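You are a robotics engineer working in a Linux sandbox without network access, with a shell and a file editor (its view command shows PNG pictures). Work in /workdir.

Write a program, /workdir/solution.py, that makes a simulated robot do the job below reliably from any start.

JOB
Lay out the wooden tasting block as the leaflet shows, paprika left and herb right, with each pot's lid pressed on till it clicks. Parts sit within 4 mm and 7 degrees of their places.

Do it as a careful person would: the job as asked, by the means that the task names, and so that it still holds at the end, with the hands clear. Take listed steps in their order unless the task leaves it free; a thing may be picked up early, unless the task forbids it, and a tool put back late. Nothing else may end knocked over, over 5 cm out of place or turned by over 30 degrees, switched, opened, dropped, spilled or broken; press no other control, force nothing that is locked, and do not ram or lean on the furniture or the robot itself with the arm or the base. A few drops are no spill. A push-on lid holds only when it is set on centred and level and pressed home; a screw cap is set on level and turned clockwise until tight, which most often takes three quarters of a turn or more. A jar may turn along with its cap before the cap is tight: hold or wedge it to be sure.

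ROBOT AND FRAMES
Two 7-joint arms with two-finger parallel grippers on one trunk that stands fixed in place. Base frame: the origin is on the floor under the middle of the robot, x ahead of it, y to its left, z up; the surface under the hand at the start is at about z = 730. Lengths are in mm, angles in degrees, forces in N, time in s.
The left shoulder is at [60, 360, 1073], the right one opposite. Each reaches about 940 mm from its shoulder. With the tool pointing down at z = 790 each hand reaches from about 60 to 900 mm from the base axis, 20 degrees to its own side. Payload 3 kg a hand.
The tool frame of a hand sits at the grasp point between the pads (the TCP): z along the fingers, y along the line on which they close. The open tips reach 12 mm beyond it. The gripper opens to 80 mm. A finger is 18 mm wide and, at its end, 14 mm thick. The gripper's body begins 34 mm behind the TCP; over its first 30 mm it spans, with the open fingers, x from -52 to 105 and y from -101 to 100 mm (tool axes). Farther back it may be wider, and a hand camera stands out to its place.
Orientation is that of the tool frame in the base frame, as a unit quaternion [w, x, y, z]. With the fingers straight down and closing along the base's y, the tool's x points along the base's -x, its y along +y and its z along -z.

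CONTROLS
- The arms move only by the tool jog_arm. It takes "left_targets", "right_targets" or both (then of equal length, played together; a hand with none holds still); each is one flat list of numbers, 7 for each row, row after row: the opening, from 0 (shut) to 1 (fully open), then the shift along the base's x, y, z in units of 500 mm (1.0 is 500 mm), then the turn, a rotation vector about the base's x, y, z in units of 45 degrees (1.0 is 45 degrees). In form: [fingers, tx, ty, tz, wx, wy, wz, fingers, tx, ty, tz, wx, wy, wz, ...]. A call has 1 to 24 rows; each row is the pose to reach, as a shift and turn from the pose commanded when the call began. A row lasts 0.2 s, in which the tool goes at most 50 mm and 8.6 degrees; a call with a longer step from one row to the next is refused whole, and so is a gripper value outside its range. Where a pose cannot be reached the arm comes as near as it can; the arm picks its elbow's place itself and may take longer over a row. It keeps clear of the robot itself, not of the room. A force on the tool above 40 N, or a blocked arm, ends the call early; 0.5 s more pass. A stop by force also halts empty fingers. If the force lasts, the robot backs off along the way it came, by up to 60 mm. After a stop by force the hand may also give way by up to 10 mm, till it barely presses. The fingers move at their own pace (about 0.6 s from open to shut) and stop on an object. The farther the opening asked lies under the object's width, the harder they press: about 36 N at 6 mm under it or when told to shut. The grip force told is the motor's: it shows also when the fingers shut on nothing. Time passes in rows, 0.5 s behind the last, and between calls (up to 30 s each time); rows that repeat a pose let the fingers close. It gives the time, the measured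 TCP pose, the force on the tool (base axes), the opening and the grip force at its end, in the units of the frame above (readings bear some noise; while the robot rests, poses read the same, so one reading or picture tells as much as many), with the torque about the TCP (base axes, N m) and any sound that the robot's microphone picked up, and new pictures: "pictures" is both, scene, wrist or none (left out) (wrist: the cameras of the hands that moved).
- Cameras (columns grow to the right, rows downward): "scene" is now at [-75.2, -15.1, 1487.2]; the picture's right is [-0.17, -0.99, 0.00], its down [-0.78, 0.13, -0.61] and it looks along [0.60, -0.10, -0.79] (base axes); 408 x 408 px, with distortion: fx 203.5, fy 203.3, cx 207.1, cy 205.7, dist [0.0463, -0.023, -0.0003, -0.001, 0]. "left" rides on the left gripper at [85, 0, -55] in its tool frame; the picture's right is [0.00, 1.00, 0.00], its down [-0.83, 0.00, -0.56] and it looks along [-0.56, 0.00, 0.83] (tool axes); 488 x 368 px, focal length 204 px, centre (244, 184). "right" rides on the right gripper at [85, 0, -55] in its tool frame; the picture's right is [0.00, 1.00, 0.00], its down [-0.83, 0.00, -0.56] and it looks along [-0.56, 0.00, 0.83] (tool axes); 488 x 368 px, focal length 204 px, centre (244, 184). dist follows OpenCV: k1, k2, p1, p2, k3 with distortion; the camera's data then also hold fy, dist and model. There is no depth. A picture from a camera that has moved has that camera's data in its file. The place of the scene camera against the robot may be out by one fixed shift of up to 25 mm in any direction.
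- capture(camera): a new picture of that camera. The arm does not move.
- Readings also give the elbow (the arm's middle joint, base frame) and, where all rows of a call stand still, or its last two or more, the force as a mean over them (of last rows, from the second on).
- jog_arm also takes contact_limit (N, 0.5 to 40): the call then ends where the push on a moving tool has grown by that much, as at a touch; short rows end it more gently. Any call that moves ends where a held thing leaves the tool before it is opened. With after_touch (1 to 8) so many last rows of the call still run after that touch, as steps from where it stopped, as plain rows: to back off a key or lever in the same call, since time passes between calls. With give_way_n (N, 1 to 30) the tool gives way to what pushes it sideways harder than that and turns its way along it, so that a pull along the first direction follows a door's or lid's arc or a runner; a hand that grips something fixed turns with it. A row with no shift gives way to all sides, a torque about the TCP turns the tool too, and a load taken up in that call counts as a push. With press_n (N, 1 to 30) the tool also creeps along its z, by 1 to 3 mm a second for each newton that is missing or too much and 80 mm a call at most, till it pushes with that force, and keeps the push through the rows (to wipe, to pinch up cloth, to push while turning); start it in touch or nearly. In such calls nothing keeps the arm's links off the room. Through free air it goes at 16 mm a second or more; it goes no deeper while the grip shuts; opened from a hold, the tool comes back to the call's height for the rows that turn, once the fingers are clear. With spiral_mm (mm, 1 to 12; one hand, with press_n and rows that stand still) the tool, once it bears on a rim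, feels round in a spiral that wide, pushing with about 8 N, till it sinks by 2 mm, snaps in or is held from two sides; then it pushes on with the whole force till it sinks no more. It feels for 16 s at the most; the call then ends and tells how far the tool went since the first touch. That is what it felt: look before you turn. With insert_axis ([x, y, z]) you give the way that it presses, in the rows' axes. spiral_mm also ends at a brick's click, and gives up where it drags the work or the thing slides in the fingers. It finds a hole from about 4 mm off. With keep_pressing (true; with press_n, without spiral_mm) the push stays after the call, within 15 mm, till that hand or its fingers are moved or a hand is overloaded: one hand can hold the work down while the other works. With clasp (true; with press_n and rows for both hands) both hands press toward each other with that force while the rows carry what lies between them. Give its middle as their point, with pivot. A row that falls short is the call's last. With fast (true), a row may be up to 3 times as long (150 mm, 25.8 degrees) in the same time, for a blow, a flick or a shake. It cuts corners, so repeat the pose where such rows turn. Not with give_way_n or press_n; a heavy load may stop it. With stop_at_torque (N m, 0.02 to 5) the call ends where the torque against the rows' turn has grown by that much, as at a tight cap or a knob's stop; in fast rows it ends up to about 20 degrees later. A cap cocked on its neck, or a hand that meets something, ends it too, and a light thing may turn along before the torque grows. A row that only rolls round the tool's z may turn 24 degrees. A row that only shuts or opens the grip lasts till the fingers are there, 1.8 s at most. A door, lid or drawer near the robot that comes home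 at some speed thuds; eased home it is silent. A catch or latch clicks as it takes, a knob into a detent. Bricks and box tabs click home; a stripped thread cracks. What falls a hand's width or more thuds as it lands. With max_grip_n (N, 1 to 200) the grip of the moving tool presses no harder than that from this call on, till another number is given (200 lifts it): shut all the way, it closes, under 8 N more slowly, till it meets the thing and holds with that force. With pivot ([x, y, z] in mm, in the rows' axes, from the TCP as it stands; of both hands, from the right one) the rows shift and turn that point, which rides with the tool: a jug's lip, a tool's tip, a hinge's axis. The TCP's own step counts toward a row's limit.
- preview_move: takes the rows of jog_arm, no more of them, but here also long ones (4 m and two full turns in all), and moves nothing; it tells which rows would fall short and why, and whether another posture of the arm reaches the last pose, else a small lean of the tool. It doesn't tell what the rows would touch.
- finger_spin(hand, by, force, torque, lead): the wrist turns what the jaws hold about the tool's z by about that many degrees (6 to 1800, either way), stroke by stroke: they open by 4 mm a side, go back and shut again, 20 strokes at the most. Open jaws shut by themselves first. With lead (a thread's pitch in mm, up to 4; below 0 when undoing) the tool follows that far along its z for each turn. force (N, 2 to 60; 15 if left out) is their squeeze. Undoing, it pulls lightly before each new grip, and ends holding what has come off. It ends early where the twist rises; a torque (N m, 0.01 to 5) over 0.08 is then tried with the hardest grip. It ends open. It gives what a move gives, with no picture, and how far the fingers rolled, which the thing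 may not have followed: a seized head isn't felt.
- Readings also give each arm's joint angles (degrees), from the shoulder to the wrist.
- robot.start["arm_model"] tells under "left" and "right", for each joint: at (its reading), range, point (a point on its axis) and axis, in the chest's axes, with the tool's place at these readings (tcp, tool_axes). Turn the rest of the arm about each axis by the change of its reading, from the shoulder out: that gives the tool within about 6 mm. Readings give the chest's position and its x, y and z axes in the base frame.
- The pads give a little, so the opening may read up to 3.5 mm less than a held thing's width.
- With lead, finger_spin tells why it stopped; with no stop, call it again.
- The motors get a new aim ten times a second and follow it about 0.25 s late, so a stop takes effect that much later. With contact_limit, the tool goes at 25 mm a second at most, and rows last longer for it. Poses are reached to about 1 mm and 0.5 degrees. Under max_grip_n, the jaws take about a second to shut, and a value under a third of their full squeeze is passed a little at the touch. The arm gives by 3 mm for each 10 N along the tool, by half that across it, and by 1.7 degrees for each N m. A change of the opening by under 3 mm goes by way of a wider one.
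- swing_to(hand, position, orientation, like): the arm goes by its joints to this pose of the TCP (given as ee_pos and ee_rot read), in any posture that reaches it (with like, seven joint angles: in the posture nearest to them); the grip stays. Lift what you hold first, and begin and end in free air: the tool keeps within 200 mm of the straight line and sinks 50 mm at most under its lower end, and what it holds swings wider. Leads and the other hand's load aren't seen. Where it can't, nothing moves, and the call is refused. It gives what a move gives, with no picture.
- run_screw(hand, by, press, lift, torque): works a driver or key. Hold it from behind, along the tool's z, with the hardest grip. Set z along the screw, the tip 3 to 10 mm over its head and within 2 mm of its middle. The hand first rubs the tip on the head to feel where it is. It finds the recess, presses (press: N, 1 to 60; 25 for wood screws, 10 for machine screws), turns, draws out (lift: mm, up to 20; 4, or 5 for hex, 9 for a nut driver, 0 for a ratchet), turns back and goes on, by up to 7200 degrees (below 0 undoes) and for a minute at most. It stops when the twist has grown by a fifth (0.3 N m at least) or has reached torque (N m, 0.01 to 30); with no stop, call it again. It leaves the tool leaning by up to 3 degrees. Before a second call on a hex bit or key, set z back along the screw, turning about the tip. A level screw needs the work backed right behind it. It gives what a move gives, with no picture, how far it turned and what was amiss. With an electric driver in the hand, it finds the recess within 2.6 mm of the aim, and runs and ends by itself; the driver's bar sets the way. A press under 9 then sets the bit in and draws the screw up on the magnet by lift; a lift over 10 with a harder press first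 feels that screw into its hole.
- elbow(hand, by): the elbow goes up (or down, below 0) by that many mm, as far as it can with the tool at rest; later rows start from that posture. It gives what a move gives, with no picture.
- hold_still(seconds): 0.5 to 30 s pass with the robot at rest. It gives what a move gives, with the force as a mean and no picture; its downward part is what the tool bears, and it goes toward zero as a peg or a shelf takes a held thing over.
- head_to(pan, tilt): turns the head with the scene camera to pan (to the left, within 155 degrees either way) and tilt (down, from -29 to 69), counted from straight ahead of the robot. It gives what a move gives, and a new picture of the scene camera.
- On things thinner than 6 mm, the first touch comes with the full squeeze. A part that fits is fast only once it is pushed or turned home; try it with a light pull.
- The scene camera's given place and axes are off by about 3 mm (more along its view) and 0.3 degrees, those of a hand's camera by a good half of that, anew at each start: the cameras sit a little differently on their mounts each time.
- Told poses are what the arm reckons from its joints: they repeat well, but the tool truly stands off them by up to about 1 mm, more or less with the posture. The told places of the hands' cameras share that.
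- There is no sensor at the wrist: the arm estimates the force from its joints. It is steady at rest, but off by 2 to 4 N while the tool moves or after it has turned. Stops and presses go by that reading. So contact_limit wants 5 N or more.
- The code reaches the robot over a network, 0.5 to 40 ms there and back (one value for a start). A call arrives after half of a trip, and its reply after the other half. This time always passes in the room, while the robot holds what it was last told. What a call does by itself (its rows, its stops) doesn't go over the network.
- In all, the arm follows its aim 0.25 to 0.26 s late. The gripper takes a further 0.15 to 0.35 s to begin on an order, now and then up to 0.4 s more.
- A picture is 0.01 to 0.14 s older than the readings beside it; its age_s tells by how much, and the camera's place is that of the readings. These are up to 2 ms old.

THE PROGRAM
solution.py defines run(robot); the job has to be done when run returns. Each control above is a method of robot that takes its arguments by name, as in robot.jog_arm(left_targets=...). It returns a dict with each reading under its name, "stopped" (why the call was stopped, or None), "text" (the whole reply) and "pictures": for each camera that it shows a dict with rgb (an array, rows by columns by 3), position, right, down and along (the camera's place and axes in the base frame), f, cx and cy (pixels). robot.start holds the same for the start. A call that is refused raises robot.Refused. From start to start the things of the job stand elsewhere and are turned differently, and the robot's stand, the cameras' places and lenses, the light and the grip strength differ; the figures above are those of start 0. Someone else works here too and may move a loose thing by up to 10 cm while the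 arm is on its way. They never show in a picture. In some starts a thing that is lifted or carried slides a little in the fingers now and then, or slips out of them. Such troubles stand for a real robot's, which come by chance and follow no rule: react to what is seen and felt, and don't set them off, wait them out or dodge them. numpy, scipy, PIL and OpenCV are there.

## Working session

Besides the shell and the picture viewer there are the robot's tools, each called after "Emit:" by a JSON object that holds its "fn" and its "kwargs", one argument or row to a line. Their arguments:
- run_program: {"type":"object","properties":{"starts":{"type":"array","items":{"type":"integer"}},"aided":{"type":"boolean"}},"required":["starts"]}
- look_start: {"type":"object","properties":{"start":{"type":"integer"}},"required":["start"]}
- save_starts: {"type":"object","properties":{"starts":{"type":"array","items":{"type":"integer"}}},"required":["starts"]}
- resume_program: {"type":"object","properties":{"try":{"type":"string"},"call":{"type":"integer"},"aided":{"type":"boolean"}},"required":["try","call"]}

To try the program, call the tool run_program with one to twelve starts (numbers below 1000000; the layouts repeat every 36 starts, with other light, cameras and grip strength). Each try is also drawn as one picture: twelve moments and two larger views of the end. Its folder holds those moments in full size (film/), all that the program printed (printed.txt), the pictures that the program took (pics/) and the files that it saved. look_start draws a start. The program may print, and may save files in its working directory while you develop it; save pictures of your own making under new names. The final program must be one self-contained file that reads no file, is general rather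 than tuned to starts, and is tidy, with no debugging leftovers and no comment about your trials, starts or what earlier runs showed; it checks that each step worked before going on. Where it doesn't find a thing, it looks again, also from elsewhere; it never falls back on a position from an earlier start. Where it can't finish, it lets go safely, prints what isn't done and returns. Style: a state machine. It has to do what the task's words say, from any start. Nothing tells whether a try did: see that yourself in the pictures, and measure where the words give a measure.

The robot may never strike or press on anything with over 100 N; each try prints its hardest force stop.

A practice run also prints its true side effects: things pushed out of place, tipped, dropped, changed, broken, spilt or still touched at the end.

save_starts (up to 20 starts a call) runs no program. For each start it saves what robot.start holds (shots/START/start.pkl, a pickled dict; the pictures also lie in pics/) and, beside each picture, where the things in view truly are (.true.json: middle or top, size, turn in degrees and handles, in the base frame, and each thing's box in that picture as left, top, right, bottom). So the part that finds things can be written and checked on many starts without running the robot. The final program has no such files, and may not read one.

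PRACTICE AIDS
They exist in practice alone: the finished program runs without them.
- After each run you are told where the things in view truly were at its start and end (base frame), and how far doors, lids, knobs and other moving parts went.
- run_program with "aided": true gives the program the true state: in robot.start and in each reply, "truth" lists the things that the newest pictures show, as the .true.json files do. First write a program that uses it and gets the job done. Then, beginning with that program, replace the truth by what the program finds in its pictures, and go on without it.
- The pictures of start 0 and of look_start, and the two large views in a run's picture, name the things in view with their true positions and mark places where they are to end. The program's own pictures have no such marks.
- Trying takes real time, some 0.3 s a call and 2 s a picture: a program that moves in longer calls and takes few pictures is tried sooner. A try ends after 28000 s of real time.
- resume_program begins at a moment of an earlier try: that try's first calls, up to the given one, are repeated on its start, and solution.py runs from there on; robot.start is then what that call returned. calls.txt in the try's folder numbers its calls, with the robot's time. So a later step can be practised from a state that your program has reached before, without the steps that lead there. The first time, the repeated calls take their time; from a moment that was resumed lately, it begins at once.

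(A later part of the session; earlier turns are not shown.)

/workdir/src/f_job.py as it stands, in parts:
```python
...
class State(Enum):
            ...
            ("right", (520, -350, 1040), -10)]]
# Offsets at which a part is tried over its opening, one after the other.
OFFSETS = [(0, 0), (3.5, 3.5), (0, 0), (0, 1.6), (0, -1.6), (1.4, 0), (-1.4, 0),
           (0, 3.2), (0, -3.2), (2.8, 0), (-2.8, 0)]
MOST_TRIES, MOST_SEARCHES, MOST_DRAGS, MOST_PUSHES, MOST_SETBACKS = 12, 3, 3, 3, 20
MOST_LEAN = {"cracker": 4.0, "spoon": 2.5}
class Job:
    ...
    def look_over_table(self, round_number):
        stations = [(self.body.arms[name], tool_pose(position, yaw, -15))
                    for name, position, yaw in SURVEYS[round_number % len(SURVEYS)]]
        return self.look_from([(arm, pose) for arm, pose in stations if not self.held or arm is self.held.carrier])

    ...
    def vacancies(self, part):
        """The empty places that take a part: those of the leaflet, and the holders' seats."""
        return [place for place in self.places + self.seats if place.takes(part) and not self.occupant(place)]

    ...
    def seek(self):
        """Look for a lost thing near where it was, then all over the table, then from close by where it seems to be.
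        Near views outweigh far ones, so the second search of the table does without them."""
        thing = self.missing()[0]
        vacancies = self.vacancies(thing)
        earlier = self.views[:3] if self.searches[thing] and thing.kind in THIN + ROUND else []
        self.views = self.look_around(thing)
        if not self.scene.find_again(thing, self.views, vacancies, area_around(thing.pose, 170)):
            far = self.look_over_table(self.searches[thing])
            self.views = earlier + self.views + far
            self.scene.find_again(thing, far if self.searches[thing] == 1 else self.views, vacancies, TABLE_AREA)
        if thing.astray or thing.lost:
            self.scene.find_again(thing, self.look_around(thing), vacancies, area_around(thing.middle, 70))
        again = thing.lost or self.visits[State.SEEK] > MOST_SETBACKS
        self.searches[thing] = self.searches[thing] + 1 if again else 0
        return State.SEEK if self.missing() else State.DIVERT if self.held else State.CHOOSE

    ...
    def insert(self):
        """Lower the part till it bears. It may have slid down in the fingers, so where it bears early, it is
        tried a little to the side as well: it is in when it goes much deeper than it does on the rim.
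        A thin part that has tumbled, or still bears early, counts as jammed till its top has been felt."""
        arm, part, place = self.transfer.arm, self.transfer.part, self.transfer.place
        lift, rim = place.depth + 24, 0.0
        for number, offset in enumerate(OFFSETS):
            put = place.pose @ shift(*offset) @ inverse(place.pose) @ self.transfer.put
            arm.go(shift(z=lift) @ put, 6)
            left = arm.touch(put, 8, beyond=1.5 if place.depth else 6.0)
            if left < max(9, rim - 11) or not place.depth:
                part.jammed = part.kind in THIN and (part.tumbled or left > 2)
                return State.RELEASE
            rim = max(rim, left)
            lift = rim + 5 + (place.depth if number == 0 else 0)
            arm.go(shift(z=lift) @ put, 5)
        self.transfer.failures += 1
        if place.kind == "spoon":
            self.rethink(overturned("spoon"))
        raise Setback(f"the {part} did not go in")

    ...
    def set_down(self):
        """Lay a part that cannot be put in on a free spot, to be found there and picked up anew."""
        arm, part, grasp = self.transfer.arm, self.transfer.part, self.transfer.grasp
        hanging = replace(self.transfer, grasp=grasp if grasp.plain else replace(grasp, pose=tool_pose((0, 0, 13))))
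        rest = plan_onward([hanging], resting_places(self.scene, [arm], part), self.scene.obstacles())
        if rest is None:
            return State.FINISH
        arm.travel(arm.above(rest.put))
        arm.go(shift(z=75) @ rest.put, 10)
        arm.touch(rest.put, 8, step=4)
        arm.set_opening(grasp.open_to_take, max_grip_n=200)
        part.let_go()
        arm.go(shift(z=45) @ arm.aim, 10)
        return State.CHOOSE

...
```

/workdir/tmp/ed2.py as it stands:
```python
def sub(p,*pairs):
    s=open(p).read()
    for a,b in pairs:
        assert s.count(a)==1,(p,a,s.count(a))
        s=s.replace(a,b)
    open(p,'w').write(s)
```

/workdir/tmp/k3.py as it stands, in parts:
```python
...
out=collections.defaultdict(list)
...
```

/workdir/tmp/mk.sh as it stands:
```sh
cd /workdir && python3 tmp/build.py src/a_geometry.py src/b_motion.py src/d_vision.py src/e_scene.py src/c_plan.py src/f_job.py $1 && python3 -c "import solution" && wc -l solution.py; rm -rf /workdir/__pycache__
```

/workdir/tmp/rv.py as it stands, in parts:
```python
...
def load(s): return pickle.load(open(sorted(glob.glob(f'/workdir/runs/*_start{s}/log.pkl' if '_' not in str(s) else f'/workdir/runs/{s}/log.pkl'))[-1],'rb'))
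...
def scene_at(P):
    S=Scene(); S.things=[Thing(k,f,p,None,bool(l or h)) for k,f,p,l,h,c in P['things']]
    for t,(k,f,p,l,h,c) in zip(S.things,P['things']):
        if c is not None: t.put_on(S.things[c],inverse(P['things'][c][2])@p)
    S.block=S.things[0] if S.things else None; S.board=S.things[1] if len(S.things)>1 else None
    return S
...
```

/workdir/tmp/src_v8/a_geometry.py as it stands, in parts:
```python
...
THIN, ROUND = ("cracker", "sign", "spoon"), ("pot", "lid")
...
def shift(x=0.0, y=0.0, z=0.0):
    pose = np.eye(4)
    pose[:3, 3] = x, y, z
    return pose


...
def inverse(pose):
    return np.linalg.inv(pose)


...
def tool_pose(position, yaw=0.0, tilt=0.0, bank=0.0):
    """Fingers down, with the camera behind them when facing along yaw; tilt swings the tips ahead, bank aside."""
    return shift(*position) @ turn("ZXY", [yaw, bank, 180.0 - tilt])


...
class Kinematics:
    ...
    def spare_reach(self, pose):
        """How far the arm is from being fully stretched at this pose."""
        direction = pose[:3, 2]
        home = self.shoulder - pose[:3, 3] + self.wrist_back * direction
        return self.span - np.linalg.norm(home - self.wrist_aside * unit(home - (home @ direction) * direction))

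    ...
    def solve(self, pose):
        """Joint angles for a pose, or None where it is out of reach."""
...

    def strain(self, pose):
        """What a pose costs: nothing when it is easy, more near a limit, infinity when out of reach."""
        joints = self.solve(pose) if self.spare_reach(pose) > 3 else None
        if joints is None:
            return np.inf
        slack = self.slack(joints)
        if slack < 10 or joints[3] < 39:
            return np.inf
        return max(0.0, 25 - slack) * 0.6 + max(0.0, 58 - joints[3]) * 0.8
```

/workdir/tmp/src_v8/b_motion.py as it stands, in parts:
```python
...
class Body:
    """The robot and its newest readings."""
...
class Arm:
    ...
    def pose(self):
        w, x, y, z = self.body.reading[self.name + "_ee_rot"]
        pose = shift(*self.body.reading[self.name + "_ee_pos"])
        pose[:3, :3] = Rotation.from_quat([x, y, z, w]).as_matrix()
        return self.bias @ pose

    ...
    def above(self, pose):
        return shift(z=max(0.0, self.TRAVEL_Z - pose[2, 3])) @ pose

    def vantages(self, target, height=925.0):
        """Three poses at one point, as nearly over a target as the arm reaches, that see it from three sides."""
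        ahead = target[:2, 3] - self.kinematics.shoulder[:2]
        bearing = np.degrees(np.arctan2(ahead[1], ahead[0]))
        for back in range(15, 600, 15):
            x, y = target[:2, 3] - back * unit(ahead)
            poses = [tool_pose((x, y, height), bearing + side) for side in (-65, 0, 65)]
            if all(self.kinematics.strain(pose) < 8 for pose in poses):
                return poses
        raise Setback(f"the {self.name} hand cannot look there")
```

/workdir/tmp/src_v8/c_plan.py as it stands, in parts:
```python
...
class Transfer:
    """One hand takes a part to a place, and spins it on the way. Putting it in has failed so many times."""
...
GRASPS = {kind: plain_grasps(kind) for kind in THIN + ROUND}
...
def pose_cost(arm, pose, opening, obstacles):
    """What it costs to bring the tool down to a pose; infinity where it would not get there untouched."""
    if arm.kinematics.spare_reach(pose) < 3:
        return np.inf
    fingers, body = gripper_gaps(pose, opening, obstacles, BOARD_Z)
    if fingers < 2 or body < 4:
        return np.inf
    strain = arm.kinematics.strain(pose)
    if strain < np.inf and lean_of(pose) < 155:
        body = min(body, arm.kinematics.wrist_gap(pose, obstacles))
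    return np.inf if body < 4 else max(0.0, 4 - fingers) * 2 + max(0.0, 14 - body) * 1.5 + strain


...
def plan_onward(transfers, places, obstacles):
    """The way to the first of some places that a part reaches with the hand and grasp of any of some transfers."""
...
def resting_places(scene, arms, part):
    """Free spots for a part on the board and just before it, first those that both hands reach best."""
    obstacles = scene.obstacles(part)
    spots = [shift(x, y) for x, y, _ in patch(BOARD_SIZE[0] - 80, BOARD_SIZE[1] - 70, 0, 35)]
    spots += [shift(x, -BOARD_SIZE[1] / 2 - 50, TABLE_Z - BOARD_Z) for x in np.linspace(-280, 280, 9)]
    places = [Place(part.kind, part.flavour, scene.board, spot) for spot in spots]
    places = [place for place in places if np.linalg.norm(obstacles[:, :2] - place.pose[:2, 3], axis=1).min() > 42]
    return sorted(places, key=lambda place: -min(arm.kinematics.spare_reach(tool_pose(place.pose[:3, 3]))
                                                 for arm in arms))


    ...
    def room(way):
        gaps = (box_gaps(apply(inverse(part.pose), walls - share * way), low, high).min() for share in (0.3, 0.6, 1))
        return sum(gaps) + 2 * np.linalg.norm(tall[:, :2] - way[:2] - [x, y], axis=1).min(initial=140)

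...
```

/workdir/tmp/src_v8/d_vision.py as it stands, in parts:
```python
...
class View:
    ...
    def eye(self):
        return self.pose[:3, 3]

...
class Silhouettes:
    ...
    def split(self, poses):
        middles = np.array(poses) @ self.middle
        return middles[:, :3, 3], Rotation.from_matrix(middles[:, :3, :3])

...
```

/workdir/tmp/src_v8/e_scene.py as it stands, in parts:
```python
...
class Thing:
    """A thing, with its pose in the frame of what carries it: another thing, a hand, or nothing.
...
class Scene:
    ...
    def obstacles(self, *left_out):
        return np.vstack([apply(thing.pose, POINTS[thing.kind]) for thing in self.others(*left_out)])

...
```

View /workdir/tmp/lastv.png

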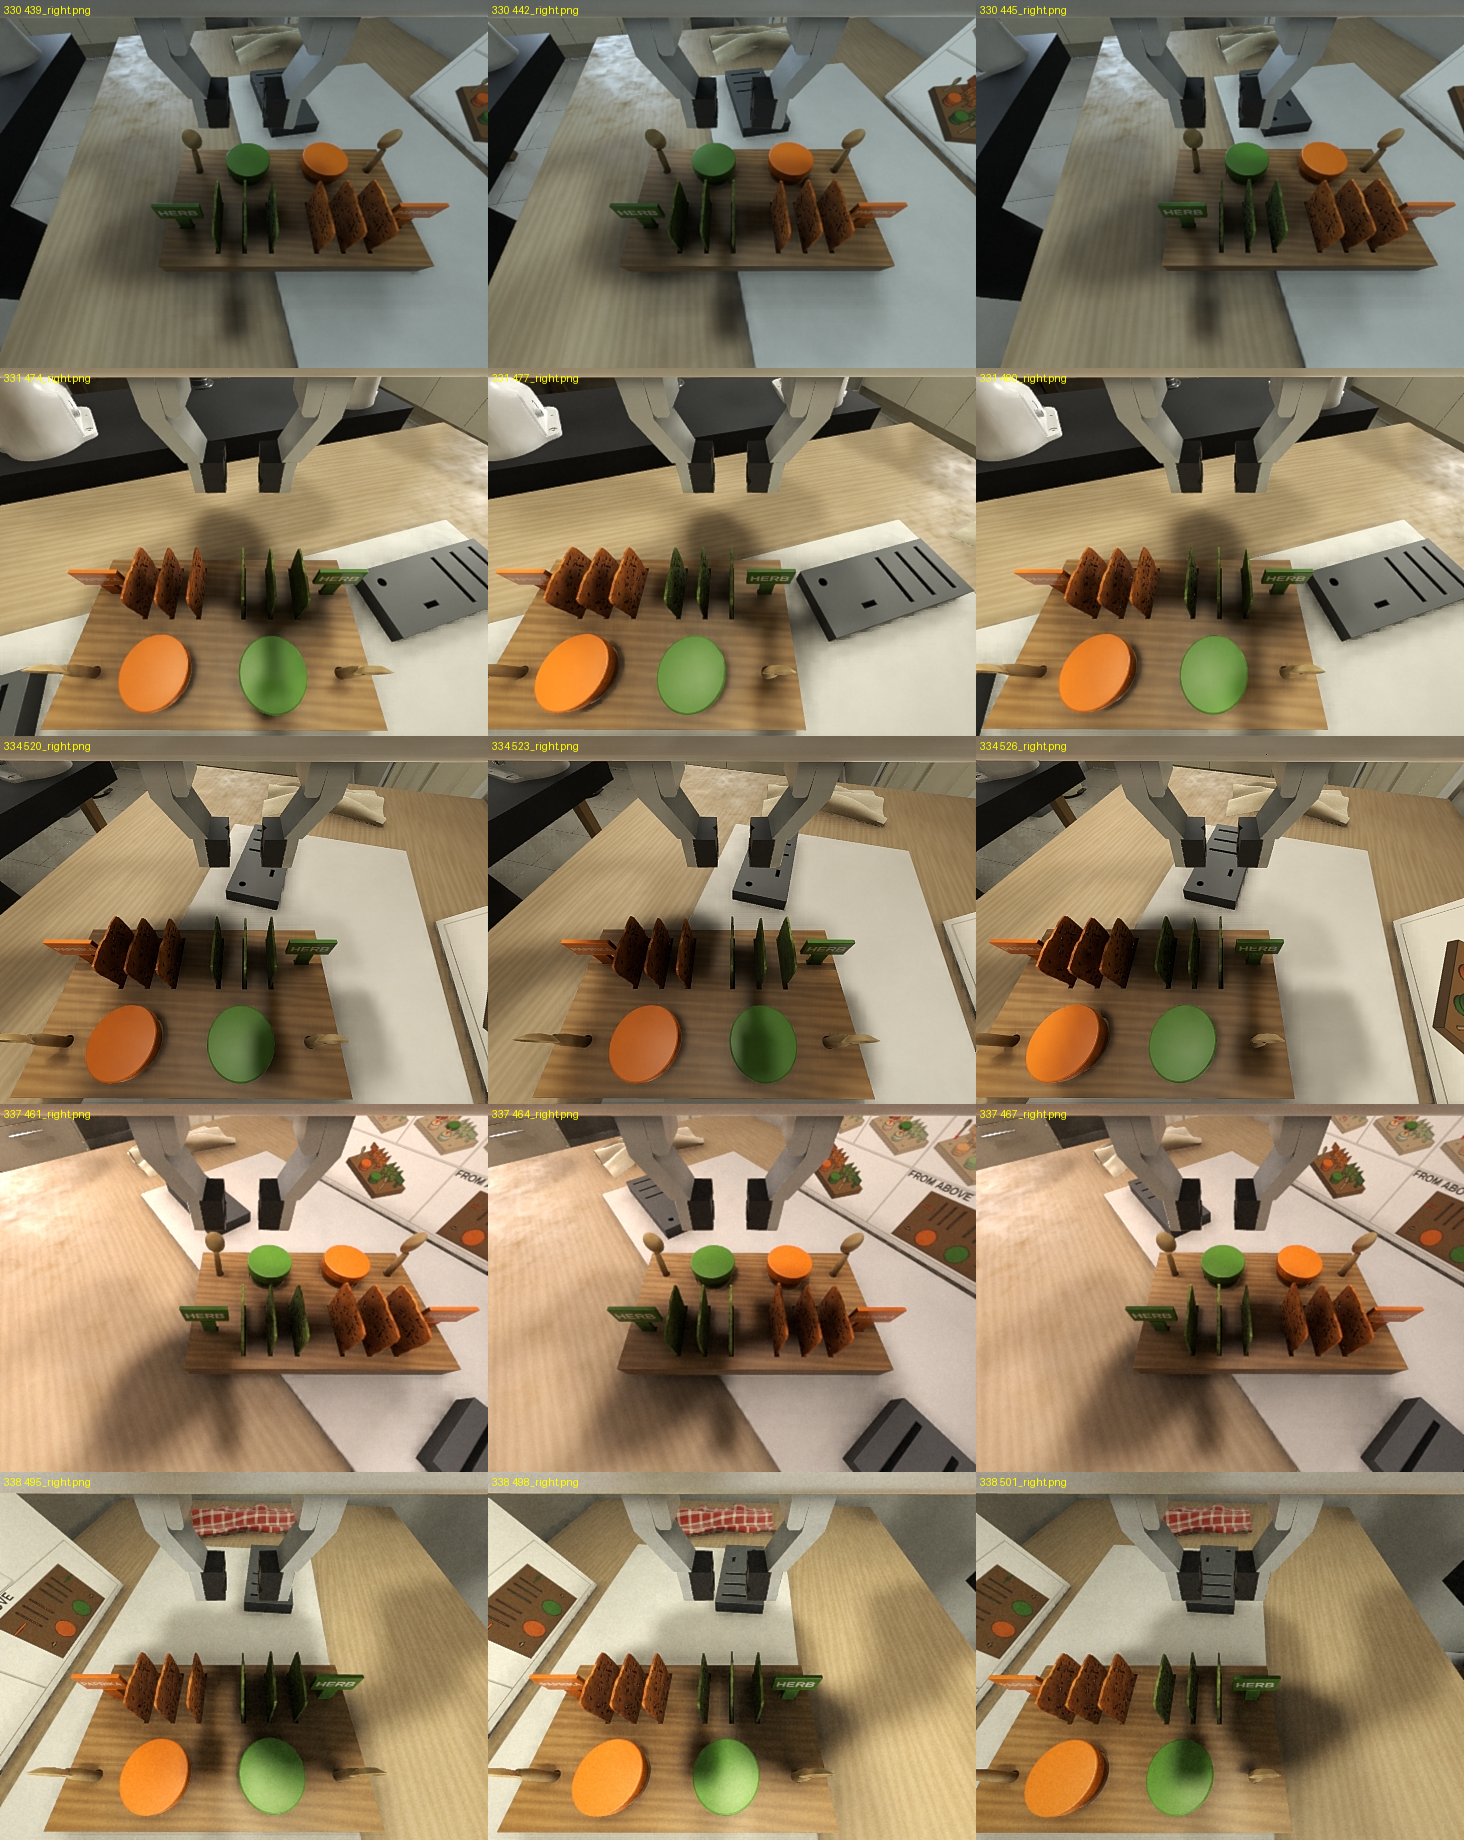

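```bash
cd /workdir; python3 - <<'EOF'
import pickle,glob,numpy as np,collections
for f in sorted(glob.glob('runs/*/calls.pkl')):
    run=f.split('/')[1]
    if int(run[:3])<25: continue
    try: C=pickle.load(open(f,'rb'))
    except Exception: continue
    for h in('left','right'):
        I=[i for i,(n,k,r) in enumerate(C) if n=='jog_arm' and i>14 and h+'_targets' in k and r[h+'_joint angles'][3]>120 and abs(r[h+'_elbow'][1])>330]
        if I:
            print(run,h,I)
            for i in range(I[0]-4,min(I[-1]+2,I[0]+5)):
                n,k,r=C[i]
                if n!='capture': print('   ',i,n,r[h+'_ee_pos'],np.round(r[h+'_ee_rot'],2),r[h+'_elbow'],np.round(r[h+'_joint angles']))
        I=[i for i,(n,k,r) in enumerate(C) if n=='jog_arm' and i>14 and h+'_targets' in k and r[h+'_joint angles'][3]>150 and np.abs(np.reshape(k[h+'_targets'],(-1,7))[:,1:4]).max()>0.01]
        if I and run[:3]!='049': print('FOLD',run,h,[(C[i][2][h+'_ee_pos'],round(C[i][2][h+'_joint angles'][3])) for i in I[:2]])
EOF
```

```text
025_start4 right [507]
    503 swing_to [581.0, -580.6, 924.8] [0.   0.2  0.98 0.  ] [244.8, -328.1, 1340.1] [ 31.  25. -56. 122.  28.  47. -20.]
    505 swing_to [581.3, -580.2, 925.0] [-0.   -0.36  0.93  0.  ] [244.0, -331.0, 1341.1] [ 30.  24. -55. 122.  27.  47. -84.]
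    507 jog_arm [581.2, -580.9, 924.9] [-0.   -0.36  0.93  0.  ] [244.0, -331.0, 1341.1] [ 30.  24. -55. 122.  27.  47. -84.]
    508 swing_to [593.0, -559.6, 909.8] [-0.    0.68  0.73 -0.  ] [254.1, -318.8, 1331.9] [ 32.  27. -54. 121.  30.  46.  45.]
025_start7 right [410]
    406 jog_arm [546.4, -59.8, 944.8] [-0.52  0.71 -0.48 -0.03] [121.9, -207.0, 1354.9] [  96.   22.  -69.  138.  130.   50. -189.]
    407 jog_arm [546.4, -59.7, 944.8] [-0.52  0.71 -0.48 -0.03] [121.9, -207.0, 1354.9] [  96.   22.  -69.  138.  130.   50. -189.]
    408 jog_arm [546.4, -59.6, 944.7] [-0.52  0.71 -0.48 -0.03] [122.9, -206.9, 1355.0] [  96.   22.  -69.  138.  130.   50. -189.]
    409 jog_arm [546.4, -59.6, 944.7] [-0.52  0.71 -0.48 -0.03] [122.9, -206.9, 1355.0] [  96.   22.  -69.  138.  130.   50. -189.]
    410 jog_arm [505.2, -127.9, 985.3] [-0.52  0.71 -0.48 -0.03] [140.9, -422.9, 1383.0] [  93.  -18.  -70.  146.  118.   24. -205.]
    411 swing_to [491.9, -174.3, 975.9] [-0.46  0.65 -0.6   0.02] [20.1, -214.9, 1363.0] [ 136.   30. -112.  156.  125.   43. -172.]
FOLD 029_start279 right [([453.9, -230.8, 844.1], 151), ([453.4, -230.9, 846.6], 151)]
FOLD 030_start287 right [([382.9, -90.5, 909.5], 150)]
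FOLD 030_start297 right [([479.2, -316.0, 910.1], 150), ([477.8, -315.6, 909.9], 150)]
FOLD 031_start287 right [([383.2, -90.4, 909.9], 150)]
FOLD 033_start287 right [([383.3, -91.3, 909.8], 150)]
034_start246 right [445]
    441 jog_arm [524.0, 4.0, 981.4] [ 0.26 -0.49  0.78  0.29] [111.9, -215.8, 1361.8] [101.  19. -70. 130.  90.  47. -98.]
    442 jog_arm [523.9, 3.9, 981.4] [ 0.26 -0.49  0.78  0.29] [111.9, -215.8, 1361.8] [101.  19. -70. 130.  90.  47. -98.]
    443 jog_arm [523.9, 4.1, 981.2] [ 0.26 -0.49  0.78  0.29] [112.1, -216.0, 1361.1] [101.  20. -70. 130.  90.  47. -98.]
    444 jog_arm [523.9, 4.0, 981.2] [ 0.26 -0.49  0.78  0.29] [112.9, -217.0, 1361.9] [100.  19. -70. 130.  91.  47. -98.]
    445 jog_arm [513.5, -60.5, 1044.4] [ 0.26 -0.49  0.78  0.29] [138.0, -403.1, 1387.0] [ 95. -15. -64. 139.  52.  27. -80.]
    446 swing_to [498.7, -115.6, 1028.0] [ 0.25 -0.45  0.82  0.24] [31.1, -232.1, 1372.1] [ 137.   27. -117.  143.   81.   54.  -90.]
034_start250 left [438]
    434 jog_arm [506.7, -17.5, 986.4] [-0.13 -0.41  0.69 -0.58] [108.8, 217.9, 1363.0] [102.  19. -72. 139. 129.  61.  -7.]
    435 jog_arm [506.8, -17.5, 986.3] [-0.13 -0.41  0.69 -0.58] [108.8, 217.9, 1363.0] [102.  19. -72. 139. 129.  61.  -7.]
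    436 jog_arm [506.7, -17.4, 986.4] [-0.13 -0.41  0.69 -0.58] [108.8, 217.9, 1363.0] [103.  19. -72. 139. 129.  61.  -6.]
    437 jog_arm [506.7, -17.4, 986.4] [-0.13 -0.41  0.69 -0.58] [108.8, 217.9, 1363.0] [103.  19. -72. 139. 129.  61.  -6.]
    438 jog_arm [480.2, 64.7, 1011.4] [-0.13 -0.41  0.69 -0.58] [150.1, 426.2, 1379.9] [ 99. -19. -73. 147. 112.  37. -20.]
    439 swing_to [470.9, 119.3, 999.4] [-0.17 -0.4   0.74 -0.52] [63.1, 226.0, 1371.0] [ 124.   26. -111.  152.  104.   76.    2.]
FOLD 034_start250 right [([486.4, -80.9, 1006.4], 150)]
035_start222 right [520]
    516 jog_arm [529.5, 28.6, 1000.5] [ 0.39 -0.51  0.69  0.32] [111.9, -212.9, 1360.0] [ 100.   20.  -70.  130.  110.   52. -122.]
    517 jog_arm [529.5, 28.7, 1000.5] [ 0.39 -0.51  0.69  0.32] [111.9, -212.9, 1360.0] [ 100.   20.  -70.  130.  110.   52. -122.]
    518 jog_arm [529.5, 27.8, 1001.6] [ 0.39 -0.51  0.69  0.32] [112.0, -215.2, 1361.0] [ 100.   20.  -70.  130.  110.   52. -121.]
    519 jog_arm [528.9, 26.0, 1002.9] [ 0.38 -0.51  0.7   0.32] [112.0, -218.1, 1362.1] [ 101.   19.  -70.  130.  110.   52. -121.]
    520 jog_arm [511.3, -47.1, 1044.2] [ 0.38 -0.51  0.7   0.32] [150.0, -410.9, 1382.9] [ 102.  -17.  -70.  139.   85.   26. -120.]
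    521 swing_to [497.6, -103.2, 1028.1] [ 0.36 -0.48  0.76  0.26] [25.1, -229.0, 1370.0] [ 138.   28. -116.  147.  100.   54. -112.]
FOLD 035_start222 right [([459.4, -368.1, 909.0], 154)]
036_start217 right [161]
    157 jog_arm [522.1, -0.3, 987.7] [ 0.28 -0.6   0.68  0.33] [129.1, -220.0, 1360.1] [  93.   20.  -68.  128.   88.   60. -114.]
    158 jog_arm [522.1, -0.2, 987.7] [ 0.28 -0.6   0.68  0.33] [129.1, -220.0, 1360.1] [  93.   20.  -68.  128.   88.   60. -114.]
    159 jog_arm [521.0, -0.5, 988.3] [ 0.28 -0.6   0.67  0.33] [129.1, -221.0, 1361.1] [  93.   20.  -68.  128.   88.   60. -114.]
    160 jog_arm [521.3, -0.7, 988.6] [ 0.28 -0.6   0.67  0.33] [128.9, -221.9, 1360.9] [  93.   19.  -68.  128.   88.   60. -114.]
    161 jog_arm [523.2, -71.4, 1043.7] [ 0.28 -0.6   0.67  0.33] [141.9, -375.1, 1388.9] [  98.   -9.  -75.  134.   61.   46. -104.]
    162 swing_to [508.2, -125.1, 1027.5] [ 0.27 -0.55  0.74  0.27] [58.9, -230.0, 1373.0] [ 126.   25. -112.  140.   81.   64. -108.]
036_start219 left [714]
    710 jog_arm [538.1, 51.3, 927.4] [ 0.39  0.69  0.58 -0.14] [133.0, 206.0, 1351.3] [  90.   22.  -63.  134.  107.   46. -155.]
    711 jog_arm [538.1, 51.3, 927.4] [ 0.39  0.69  0.58 -0.14] [133.0, 206.0, 1351.3] [  90.   22.  -63.  134.  107.   46. -155.]
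    712 jog_arm [538.1, 52.0, 927.9] [ 0.39  0.69  0.58 -0.14] [133.3, 207.0, 1352.0] [  90.   22.  -63.  134.  107.   46. -156.]
    713 jog_arm [537.9, 51.0, 928.0] [ 0.39  0.69  0.58 -0.14] [132.0, 205.9, 1352.1] [  90.   22.  -63.  134.  107.   46. -155.]
    714 jog_arm [514.6, 116.3, 986.0] [ 0.39  0.69  0.58 -0.14] [141.0, 392.0, 1388.1] [  96.  -12.  -70.  144.   81.   23. -150.]
    715 swing_to [499.9, 164.1, 977.5] [ 0.36  0.63  0.68 -0.09] [40.1, 221.1, 1367.9] [ 131.   27. -111.  150.   99.   45. -140.]
036_start219 right [406, 420]
    402 jog_arm [460.0, -414.9, 777.8] [-0.09  0.9   0.35  0.23] [241.0, -231.0, 1311.9] [ 54.  34. -58. 150. 108.  47.  40.]
    403 jog_arm [459.9, -415.1, 754.8] [-0.09  0.9   0.35  0.23] [258.9, -222.9, 1292.8] [ 51.  38. -54. 148. 113.  49.  38.]
    404 jog_arm [459.9, -415.1, 754.8] [-0.09  0.9   0.35  0.23] [258.9, -222.9, 1292.8] [ 51.  38. -54. 148. 113.  49.  38.]
    405 jog_arm [459.7, -415.0, 779.9] [-0.09  0.9   0.35  0.23] [239.1, -236.0, 1315.9] [ 54.  32. -58. 150. 108.  46.  40.]
    406 jog_arm [460.4, -414.9, 909.7] [-0.09  0.9   0.35  0.22] [76.0, -434.0, 1391.2] [ 42. -16. -53. 162.  43.  14.  86.]
    407 swing_to [654.9, -201.2, 1063.2] [ 0. -0.  1. -0.] [201.0, -321.9, 1365.1] [ 15.  12.  -0. 104.  -0.  64.  15.]
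    408 swing_to [654.8, -200.8, 1063.0] [ 0.  0.  1. -0.] [183.9, -243.1, 1352.0] [ 68.  22. -60. 104.  20.  66.   2.]
    409 swing_to [584.1, -100.6, 1022.2] [-0.19  0.33  0.9   0.23] [173.2, -237.0, 1354.0] [ 73.  21. -62. 113.  56.  74.  27.]
    410 swing_to [513.2, 1.5, 981.1] [-0.17  0.48  0.69  0.52] [110.1, -221.0, 1364.1] [103.  19. -73. 137. 119.  56.   9.]
FOLD 036_start219 right [([443.1, -399.5, 909.7], 156), ([460.3, -414.7, 792.6], 151)]
FOLD 036_start221 left [([481.6, 107.4, 994.0], 152)]
036_start221 right [331]
    327 jog_arm [528.8, -17.6, 965.2] [-0.51  0.75 -0.39 -0.17] [137.8, -213.9, 1355.0] [  89.   21.  -65.  134.  111.   65. -179.]
    328 jog_arm [528.7, -17.6, 965.2] [-0.51  0.75 -0.39 -0.17] [138.1, -214.9, 1355.1] [  89.   21.  -65.  134.  111.   65. -179.]
    329 jog_arm [528.6, -17.9, 965.4] [-0.51  0.74 -0.39 -0.17] [138.1, -214.9, 1355.1] [  89.   21.  -65.  134.  112.   64. -179.]
    330 jog_arm [528.7, -17.9, 965.4] [-0.51  0.74 -0.39 -0.17] [138.1, -214.9, 1355.1] [  89.   21.  -65.  134.  112.   64. -179.]
    331 jog_arm [515.3, -98.1, 1002.4] [-0.51  0.74 -0.39 -0.17] [141.1, -363.0, 1389.2] [  96.   -5.  -78.  142.   91.   50. -180.]
    332 swing_to [501.6, -148.7, 991.3] [-0.48  0.7  -0.52 -0.09] [51.8, -220.0, 1368.0] [ 127.   27. -111.  151.  109.   61. -169.]
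036_start224 right [766]
    762 jog_arm [536.0, -51.6, 926.9] [-0.39  0.69 -0.59 -0.17] [136.0, -208.0, 1352.0] [  89.   22.  -63.  134.  105.   48. -152.]
    763 jog_arm [536.0, -51.6, 926.9] [-0.39  0.69 -0.59 -0.17] [136.0, -208.0, 1352.0] [  89.   22.  -63.  134.  105.   48. -152.]
    764 jog_arm [535.9, -52.1, 927.3] [-0.39  0.69 -0.59 -0.17] [135.9, -209.1, 1352.2] [  89.   22.  -63.  134.  105.   48. -152.]
    765 jog_arm [535.9, -51.0, 927.4] [-0.39  0.69 -0.59 -0.17] [135.9, -208.0, 1352.0] [  89.   22.  -63.  134.  105.   48. -152.]
    766 jog_arm [516.4, -117.2, 984.6] [-0.39  0.69 -0.59 -0.17] [140.0, -385.0, 1389.0] [  94.  -11.  -70.  143.   79.   27. -146.]
    767 swing_to [501.8, -164.8, 975.4] [ 0.36 -0.63  0.68  0.12] [48.0, -221.9, 1369.0] [ 129.   26. -110.  150.   97.   48. -139.]
040_start223 right [349]
    345 jog_arm [521.9, -0.9, 986.5] [ 0.28 -0.58  0.68  0.34] [127.9, -217.1, 1359.0] [  94.   20.  -69.  128.   90.   61. -114.]
    346 jog_arm [521.9, -0.6, 986.4] [ 0.28 -0.58  0.68  0.34] [127.9, -217.1, 1359.0] [  94.   20.  -69.  128.   90.   61. -114.]
    347 jog_arm [520.3, -0.5, 987.0] [ 0.28 -0.59  0.68  0.34] [127.9, -218.0, 1358.9] [  94.   20.  -69.  128.   90.   61. -114.]
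    348 jog_arm [520.6, -0.5, 987.2] [ 0.28 -0.59  0.68  0.34] [127.9, -218.0, 1358.9] [  94.   20.  -68.  128.   90.   62. -114.]
    349 jog_arm [522.5, -72.7, 1041.2] [ 0.28 -0.58  0.68  0.34] [144.1, -379.0, 1388.1] [  99.   -9.  -76.  134.   62.   46. -104.]
    350 swing_to [506.7, -126.4, 1024.6] [ 0.28 -0.54  0.74  0.28] [59.8, -230.0, 1373.0] [ 126.   25. -112.  141.   82.   64. -108.]
040_start226 right [615]
    611 jog_arm [508.0, 19.2, 988.2] [-0.19  0.45  0.68  0.54] [113.2, -219.0, 1363.1] [101.  19. -71. 137. 122.  60.   7.]
    612 jog_arm [507.8, 19.3, 988.2] [-0.19  0.45  0.68  0.54] [113.2, -219.0, 1363.1] [101.  19. -71. 137. 122.  60.   7.]
    613 jog_arm [507.7, 18.8, 988.7] [-0.19  0.45  0.68  0.54] [112.9, -221.0, 1364.1] [101.  19. -71. 137. 122.  60.   6.]
    614 jog_arm [507.8, 19.1, 987.9] [-0.2   0.45  0.68  0.54] [113.0, -219.9, 1363.1] [101.  19. -71. 136. 122.  60.   7.]
    615 jog_arm [488.3, -63.2, 1018.0] [-0.2   0.45  0.68  0.54] [146.9, -415.8, 1382.9] [ 98. -17. -72. 145. 101.  37.   0.]
    616 swing_to [477.4, -117.8, 1004.3] [-0.22  0.44  0.74  0.47] [72.0, -226.9, 1371.0] [ 121.   25. -109.  148.   97.   77.   13.]
040_start228 left [697]
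    693 jog_arm [541.3, 56.7, 937.8] [ 0.44  0.71  0.53 -0.16] [138.0, 208.3, 1351.1] [  89.   23.  -66.  135.  109.   56. -164.]
    694 jog_arm [541.3, 56.7, 937.8] [ 0.44  0.71  0.53 -0.16] [138.0, 208.3, 1351.1] [  89.   23.  -66.  135.  109.   56. -164.]
    695 jog_arm [541.3, 56.6, 937.7] [ 0.44  0.71  0.53 -0.16] [138.0, 208.3, 1351.1] [  89.   23.  -66.  135.  109.   56. -164.]
    696 jog_arm [541.3, 56.6, 937.7] [ 0.44  0.71  0.53 -0.16] [138.0, 208.3, 1351.1] [  89.   23.  -66.  135.  109.   56. -164.]
    697 jog_arm [520.2, 128.5, 987.9] [ 0.44  0.71  0.53 -0.16] [144.1, 400.8, 1386.3] [  95.  -13.  -75.  144.   83.   32. -162.]
    698 swing_to [504.5, 174.7, 978.6] [ 0.4   0.65  0.63 -0.1 ] [50.8, 219.8, 1368.0] [ 127.   27. -111.  151.  103.   52. -152.]
040_start228 right [110]
    106 jog_arm [524.9, 0.8, 983.1] [ 0.22 -0.49  0.76  0.35] [127.0, -217.0, 1359.1] [ 94.  20. -67. 128.  87.  57. -96.]
    107 jog_arm [524.9, 0.7, 983.1] [ 0.22 -0.49  0.76  0.35] [127.0, -217.0, 1359.1] [ 94.  20. -67. 128.  87.  57. -96.]
    108 jog_arm [525.3, 0.0, 983.9] [ 0.23 -0.49  0.76  0.35] [127.1, -217.9, 1358.9] [ 94.  20. -67. 128.  87.  57. -96.]
    109 jog_arm [524.8, 0.6, 983.2] [ 0.23 -0.49  0.76  0.35] [127.1, -217.9, 1358.9] [ 94.  20. -67. 128.  88.  57. -96.]
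    110 jog_arm [524.8, -66.7, 1042.1] [ 0.23 -0.49  0.76  0.35] [141.9, -375.1, 1389.2] [ 98.  -9. -74. 134.  58.  42. -85.]
    111 swing_to [509.2, -121.0, 1026.1] [ 0.22 -0.45  0.81  0.29] [58.9, -229.1, 1372.1] [ 126.   25. -111.  140.   79.   62.  -91.]
FOLD 040_start228 right [([490.5, -103.9, 996.0], 151)]
040_start229 left [329]
    325 jog_arm [549.9, 19.8, 979.0] [ 0.47  0.63  0.58 -0.21] [127.1, 215.1, 1357.9] [  94.   21.  -68.  133.  114.   54. -154.]
    326 jog_arm [549.9, 19.8, 979.0] [ 0.47  0.63  0.58 -0.21] [127.1, 215.1, 1357.9] [  94.   21.  -68.  133.  114.   54. -154.]
    327 jog_arm [549.8, 20.3, 979.2] [ 0.47  0.64  0.58 -0.21] [128.0, 216.1, 1358.0] [  94.   21.  -68.  133.  114.   54. -153.]
    328 jog_arm [549.8, 19.8, 979.1] [ 0.47  0.64  0.57 -0.21] [127.0, 215.0, 1358.2] [  94.   21.  -68.  133.  114.   54. -154.]
    329 jog_arm [525.3, 95.4, 1021.5] [ 0.47  0.64  0.57 -0.21] [146.0, 415.1, 1382.8] [  97.  -16.  -72.  141.   91.   29. -156.]
    330 swing_to [509.7, 145.6, 1007.8] [ 0.44  0.58  0.67 -0.14] [36.1, 221.0, 1367.9] [ 132.   28. -114.  150.  108.   53. -142.]
FOLD 040_start229 right [([456.4, -222.2, 909.5], 151), ([452.9, -219.8, 909.8], 151)]
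FOLD 041_start229 right [([456.9, -258.3, 909.8], 152), ([442.3, -264.6, 908.4], 155)]
FOLD 046_start287 right [([383.1, -91.1, 910.1], 150)]
049_start359 right [283, 284, 285, 286]
    279 hold_still [399.7, -364.6, 910.2] [-0.  0.  1.  0.] [37.9, -228.0, 1371.1] [ 130.   29. -123.  164.   39.   40.  -28.]
    280 jog_arm [399.5, -364.6, 861.4] [-0.  0.  1.  0.] [95.0, -269.0, 1385.0] [ 121.   16. -112.  165.   37.   26.  -26.]
    281 jog_arm [400.2, -364.1, 783.5] [-0.  0.  1.  0.] [198.2, -284.0, 1358.9] [ 46.  16. -33. 160.  52.  11. -38.]
    282 jog_arm [400.3, -364.1, 783.5] [-0.  0.  1. -0.] [198.2, -284.0, 1358.9] [ 46.  16. -33. 160.  53.  11. -38.]
    283 jog_arm [400.2, -364.3, 828.5] [-0.  0.  1. -0.] [142.0, -366.1, 1388.9] [ 76.  -1. -77. 166.  -3.  14.   2.]
    284 jog_arm [399.8, -364.6, 858.5] [-0.  0.  1. -0.] [97.2, -447.2, 1386.0] [ 58. -16. -68. 165. -36.  25.  25.]
    285 jog_arm [399.8, -364.7, 891.5] [-0.    0.01  1.    0.  ] [55.9, -468.0, 1381.0] [ 48. -23. -57. 165. -36.  34.  25.]
    286 jog_arm [400.0, -364.9, 907.2] [-0.    0.01  1.    0.  ] [39.0, -467.1, 1381.1] [ 43. -25. -51. 165. -34.  37.  24.]
    287 swing_to [400.2, -382.0, 907.2] [-0.  0.  1. -0.] [49.2, -227.0, 1371.0] [ 126.   29. -122.  164.   40.   40.  -31.]
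```

```bash
cd /workdir/tmp; python3 - <<'EOF'
from rv import *
st=pickle.load(open(glob.glob('/workdir/shots/*/start.pkl')[0],'rb'))
B=Body(NS(start=st)); k=B.arms['right'].kinematics
for p,t in (((400,-364,910),0),((440,-364,910),0),((470,-364,910),0),((500,-364,910),0),((520,-400,910),0),((552,-377,910),0),((383,-91,910),0),((400,-364,910),-28),((460,-415,910),-14),((460,-415,910),14),((520,-400,910),16),((520,-400,910),30),((400,-364,780),0)):
    T=tool_pose(p,0,t); J=k.solve(T); print(p,t,round(k.spare_reach(T)),None if J is None else J.round(),round(k.strain(T),1))
print(k.span)
EOF
```

```text
(400, -364, 910) 0 463 [ 133.   27. -126.  164.   36.   39.  -26.] inf
(440, -364, 910) 0 424 [ 119.   24. -114.  157.   36.   39.  -27.] 5.0
(470, -364, 910) 0 394 [ 107.   22. -103.  152.   36.   39.  -26.] 1.8
(500, -364, 910) 0 364 [ 95.  22. -93. 147.  35.  40. -26.] 0.0
(520, -400, 910) 0 343 [ 82.  22. -85. 143.  35.  41. -30.] 0.0
(552, -377, 910) 0 313 [ 74.  23. -75. 137.  34.  42. -26.] 0.0
(383, -91, 910) 0 384 [ 144.   22. -100.  150.   36.   39.   14.] 2.8
(400, -364, 910) -28 355 [ 98.  22. -97. 146.  21.  68. -18.] 0.0
(460, -415, 910) -14 347 [ 87.  22. -93. 144.  24.  54. -26.] 0.0
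(460, -415, 910) 14 450 [ 110.   23. -108.  159.   59.   25.  -50.] 6.1
(520, -400, 910) 16 399 [ 91.  22. -88. 150.  60.  24. -48.] 0.4
(520, -400, 910) 30 435 [ 90.  22. -83. 149. 100.  16. -83.] 0.1
(400, -364, 780) 0 453 [ 70.  26. -54. 157.  74.  22. -53.] 5.0
719.2443566934659
```

```bash
cd /workdir; PYTHONPATH=tmp python3 - <<'EOF'
from ed2 import sub
sub('src/a_geometry.py',
 ('''    def strain(self, pose):
''','''    def cramp(self, pose):
        """What it costs to move in straight lines near the shoulder, where a folded elbow may flip outward."""
        joints = self.solve(pose) if self.spare_reach(pose) > 330 else None
        fold = 0.0 if joints is None else joints[3]
        return np.inf if fold > 157 else 8 * max(0.0, fold - 151)

    def strain(self, pose):
'''))
sub('src/b_motion.py',
 ("        for back in range(15, 600, 15):\n", "        for back in sorted(range(-120, 600, 15), key=lambda back: abs(back - 20)):\n"))
sub('src/c_plan.py',
 ("    strain = arm.kinematics.strain(pose)\n", "    strain = arm.kinematics.strain(pose) + arm.kinematics.cramp(arm.above(pose))\n"),
 ('''    """Free spots for a part on the board and just before it, first those that both hands reach best."""
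''','''    """Free spots for a part on the board and just before it, first those that both hands reach best.
    A thin part topples there, so it also wants room."""
'''),
 ('''    places = [place for place in places if np.linalg.norm(obstacles[:, :2] - place.pose[:2, 3], axis=1).min() > 42]
    return sorted(places, key=lambda place: -min(arm.kinematics.spare_reach(tool_pose(place.pose[:3, 3]))
                                                 for arm in arms))
''','''    room = {place: np.linalg.norm(obstacles[:, :2] - place.pose[:2, 3], axis=1).min() for place in places}

    def merit(place):
        reach = min(arm.kinematics.spare_reach(tool_pose(place.pose[:3, 3])) for arm in arms)
        return reach + 4 * min(room[place], 110) * (part.kind in THIN)

    return sorted((place for place in places if room[place] > 42), key=merit, reverse=True)
'''))
sub('src/f_job.py',
 ('''# Offsets at which a part is tried over its opening, one after the other.
OFFSETS = [(0, 0), (3.5, 3.5), (0, 0), (0, 1.6), (0, -1.6), (1.4, 0), (-1.4, 0),
           (0, 3.2), (0, -3.2), (2.8, 0), (-2.8, 0)]
''','''# Offsets at which a part is tried over its opening, one after the other; x counts away from its neighbours.
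OFFSETS = [(0, 0), (3.5, 3.5), (0, 0), (1.4, 0), (0, 1.6), (0, -1.6), (-1.4, 0), (2.8, 0), (0, 3.2), (0, -3.2),
           (-2.8, 0), (2, 2), (2, -2), (-2, 2), (-2, -2)]
'''),
 ('''        lift, rim = place.depth + 24, 0.0
        for number, offset in enumerate(OFFSETS):
            put = place.pose @ shift(*offset) @ inverse(place.pose) @ self.transfer.put
''','''        lift, rim, outward = place.depth + 24, 0.0, np.copysign(1, place.local[0, 3])
        for number, (x, y) in enumerate(OFFSETS):
            put = place.pose @ shift(outward * x, y) @ inverse(place.pose) @ self.transfer.put
'''),
 ("resting_places(self.scene, [arm], part)", "resting_places(self.scene, self.arms, part)"),
 ('''        vacancies = self.vacancies(thing)
        earlier = self.views[:3] if self.searches[thing] and thing.kind in THIN + ROUND else []
''','''        vacancies, searched = self.vacancies(thing), self.searches[thing]
        self.searches[thing] += 1
        earlier = self.views[:3] if searched and thing.kind in THIN + ROUND else []
'''),
 ("far = self.look_over_table(self.searches[thing])", "far = self.look_over_table(searched)"),
 ("far if self.searches[thing] == 1 else", "far if searched == 1 else"),
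 ('''        again = thing.lost or self.visits[State.SEEK] > MOST_SETBACKS
        self.searches[thing] = self.searches[thing] + 1 if again else 0
''','''        if not thing.lost and self.visits[State.SEEK] <= MOST_SETBACKS:
            self.searches[thing] = 0
'''))
EOF
cat tmp/askew_tail.py; cat tmp/mkdrop.sh; cat tmp/drop.py | head -60; sh tmp/mk.sh tmp/dev.py; cd tmp; python3 - <<'EOF'
from rv import *
st=pickle.load(open(glob.glob('/workdir/shots/*/start.pkl')[0],'rb'))
B=Body(NS(start=st)); arms=list(B.arms.values())
import re
for run in ('049_start359','046_start303','046_start312','046_start316','045_start305'):
    L=load(run)
    for key in ('carry paprika sign','carry paprika cracker','carry spoon'):
        P=next(P for P in L if P['tag']==key); S=scene_at(P)
        part=Thing(key.split()[-1],'paprika',np.eye(4))
        R=resting_places(S,arms,part); out=[]
        for a in arms:
            t=plan_onward([Transfer(0,a,part,None,GRASPS[part.kind][0])],R,S.obstacles())
            out.append(t.place.pose[:3,3].round())
        print(run,key,S.block.pose[:2,3].round(),out)
bad=0
for a in arms:
    for x in range(340,1000,40):
        for y in range(-640,420,40):
            try: a.vantages(shift(x,y,740))
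            except Setback: bad+=1; print(a.name,x,y,end=';')
print('bad',bad)
EOF
```

```text
_ins = Job.insert
_n = Counter()
def _askew(self):
    t = self.transfer; k = t.part.kind
    if k in KINDS and t.place.depth and not _n[t.part]:
        _n[t.part] += 1; _n[k] += 1
        ang = {'cracker': (10, -10, 13, -13, 8, -16), 'sign': (6, -8), 'spoon': (7, -7)}[k][(_n[k] - 1) % (6 if k == 'cracker' else 2)]
        axis = 'x' if k == 'cracker' or k == 'spoon' and ang < 0 else 'y'
        t.grasp = replace(t.grasp, pose=shift(z=7) @ turn(axis, ang) @ shift(z=-7) @ t.grasp.pose)
        t.part.tumbled = True
        note('  ASKEW', ang)
    return _ins(self)
Job.insert = _askew
_ph = Job.push_home
def _ph2(self):
    part = self.jammed()[0]
    def tr(): return [(x['centre'], x['tilt']) for x in LOG[-1].get('truth') or [] if part.kind in x['name'] and np.linalg.norm(x['centre'] - part.middle[:3, 3]) < 14]
    note('  before', part.middle[:3, 3].round(), tr())
    r = _ph(self)
    arm = min(self.arms, key=lambda a: a.parked); arm.rise(arm.TRAVEL_Z); self.look(arm)
    note('  after', tr(), part.jammed, part.lost)
    return r
Job.push_home = _ph2
# usage: mkdrop.sh "EVERY, KINDS"
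cd /workdir; cat tmp/dev.py > tmp/drop.py; grep -v '^EVERY' tmp/dropfix.py >> tmp/drop.py; echo "EVERY, KINDS = $1" >> tmp/drop.py; sh tmp/mk.sh tmp/drop.py
import pickle, time, traceback
LOG, CALLS, NOTES = [], [], []
CUR = {'state': '', 'job': None}
def note(*a):
    j = CUR['job']
    NOTES.append('%6.1f #%d ' % (j.body.reading['time_s'], len(CALLS)) + ' '.join(str(x) for x in a))
def fmt(p):
    return '(%.1f %.1f %.1f y%.1f l%.1f)' % (*p[:3, 3], yaw_of(p), lean_of(p))
class Proxy:
    def __init__(s, r): s._r = r; s.start = r.start; s.Refused = r.Refused
    def __getattr__(s, n):
        f = getattr(s._r, n)
        def g(**k):
            r = f(**k); CALLS.append((n, k, {a: b for a, b in r.items() if a not in ('pictures', 'truth')}))
            if n == 'capture':
                P = dict(r['pictures'][k['camera']]); j = CUR['job']
                P['tag'] = CUR['state']; P['truth'] = r.get('truth'); P['t'] = j.body.reading['time_s']; P['call'] = len(CALLS)
                if k['camera'] != 'scene':
                    arm = j.body.arms[k['camera']]
                    P['ee'] = arm.pose[:3, 3]; P['R'] = arm.pose[:3, :3]; P['opening'] = arm.opening; P['hand'] = arm.name; P['mount'] = arm.mount; P['bias'] = arm.bias
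                    P['things'] = [(t.kind, t.flavour, t.pose, t.lost, t.held, j.scene.things.index(t.carrier) if t.carrier in j.scene.things else None) for t in j.scene.things]
                LOG.append(P)
            if r.get('heard'): note('  HEARD', r['heard'])
            if r.get('stopped') and 'as much as was asked' not in r['stopped']: note('  STOPPED', r['stopped'])
            return r
        return g
def _wrap_state(name):
    f = getattr(Job, name)
    def g(self):
        t = self.transfer
        CUR['state'] = name + (' %s' % t.part if t and t.part and name not in ('choose', 'inspect', 'seek', 'finish', 'sight', 'straighten', 'drag') else '')
        note(CUR['state'].upper(), 'pic', len(LOG))
        try: r = f(self)
        except Setback as e:
            note('  SETBACK', e); raise
        if name in ('choose', 'divert') and r.name in ('APPROACH', 'CARRY'):
            t = self.transfer
            note('  plan', t.part, t.arm.name, 'cost %.0f' % t.cost, 'tilt %.0f' % tool_angles(t.take)[1], 'from', fmt(t.part.pose), 'to', t.place.carrier, fmt(t.place.pose), 'spin %.0f' % t.spin, '' if t.grasp.plain else 'PINCH w%.0f at %s' % (t.grasp.width, t.grasp.pose[:3, 3].round()))
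        if name == 'take_over':
            t = self.transfer; note('  taken', t.arm.name, t.grasp.plain, t.grasp.pose[:3, 3].round(), 'op', t.arm.opening, self.partner.arm.opening, 'F', self.body.reading[t.arm.name + '_wrist_force'])
        if name == 'grasp': note('  held op', self.transfer.arm.opening)
        if name == 'calibrate':
            for a in self.arms: note('  mount', a.name, np.round(a.bias[:3, 3], 1), np.round(a.mount[:3, 3], 2), np.round(rotation_between(np.eye(4), a.mount), 2))
        if name in ('take_stock', 'seek'):
            for t in self.scene.things:
                if name == 'take_stock' and t.carrier is None or t.lost or t.astray: note('   ', t, fmt(t.pose), 'LOST' * bool(t.lost))
        return r
    setattr(Job, name, g)
for _s in State:
    if _s.name != 'DONE': _wrap_state(_s.name.lower())
_try_at = Scene.try_at
def _ta(self, thing, pose, views):
    r = _try_at(self, thing, pose, views)
    if not CUR['state'].startswith(('survey', 'take_stock')):
        d = inverse(pose) @ r[0].pose
        note('    fit', thing, len(views), 'n%d s%.2f l%.2f d%.2f a%.2f' % (r[0].count, r[0].support, r[0].last_support, r[0].doubt, r[1]), 'move %.1f %.1f %.2f' % (d[0, 3], d[1, 3], yaw_of(d)), fmt(r[0].pose))
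    return r
Scene.try_at = _ta
_search = Silhouettes.search
def _ss(self, area, likely):
2266 solution.py
049_start359 carry paprika sign [485. -45.] [array([426., 125., 730.]), array([426., 125., 730.])]
049_start359 carry paprika cracker [485. -46.] [array([426., 125., 730.]), array([426., 125., 730.])]Traceback (most recent call last):
  File "<stdin>", line 8, in <module>
StopIteration
```

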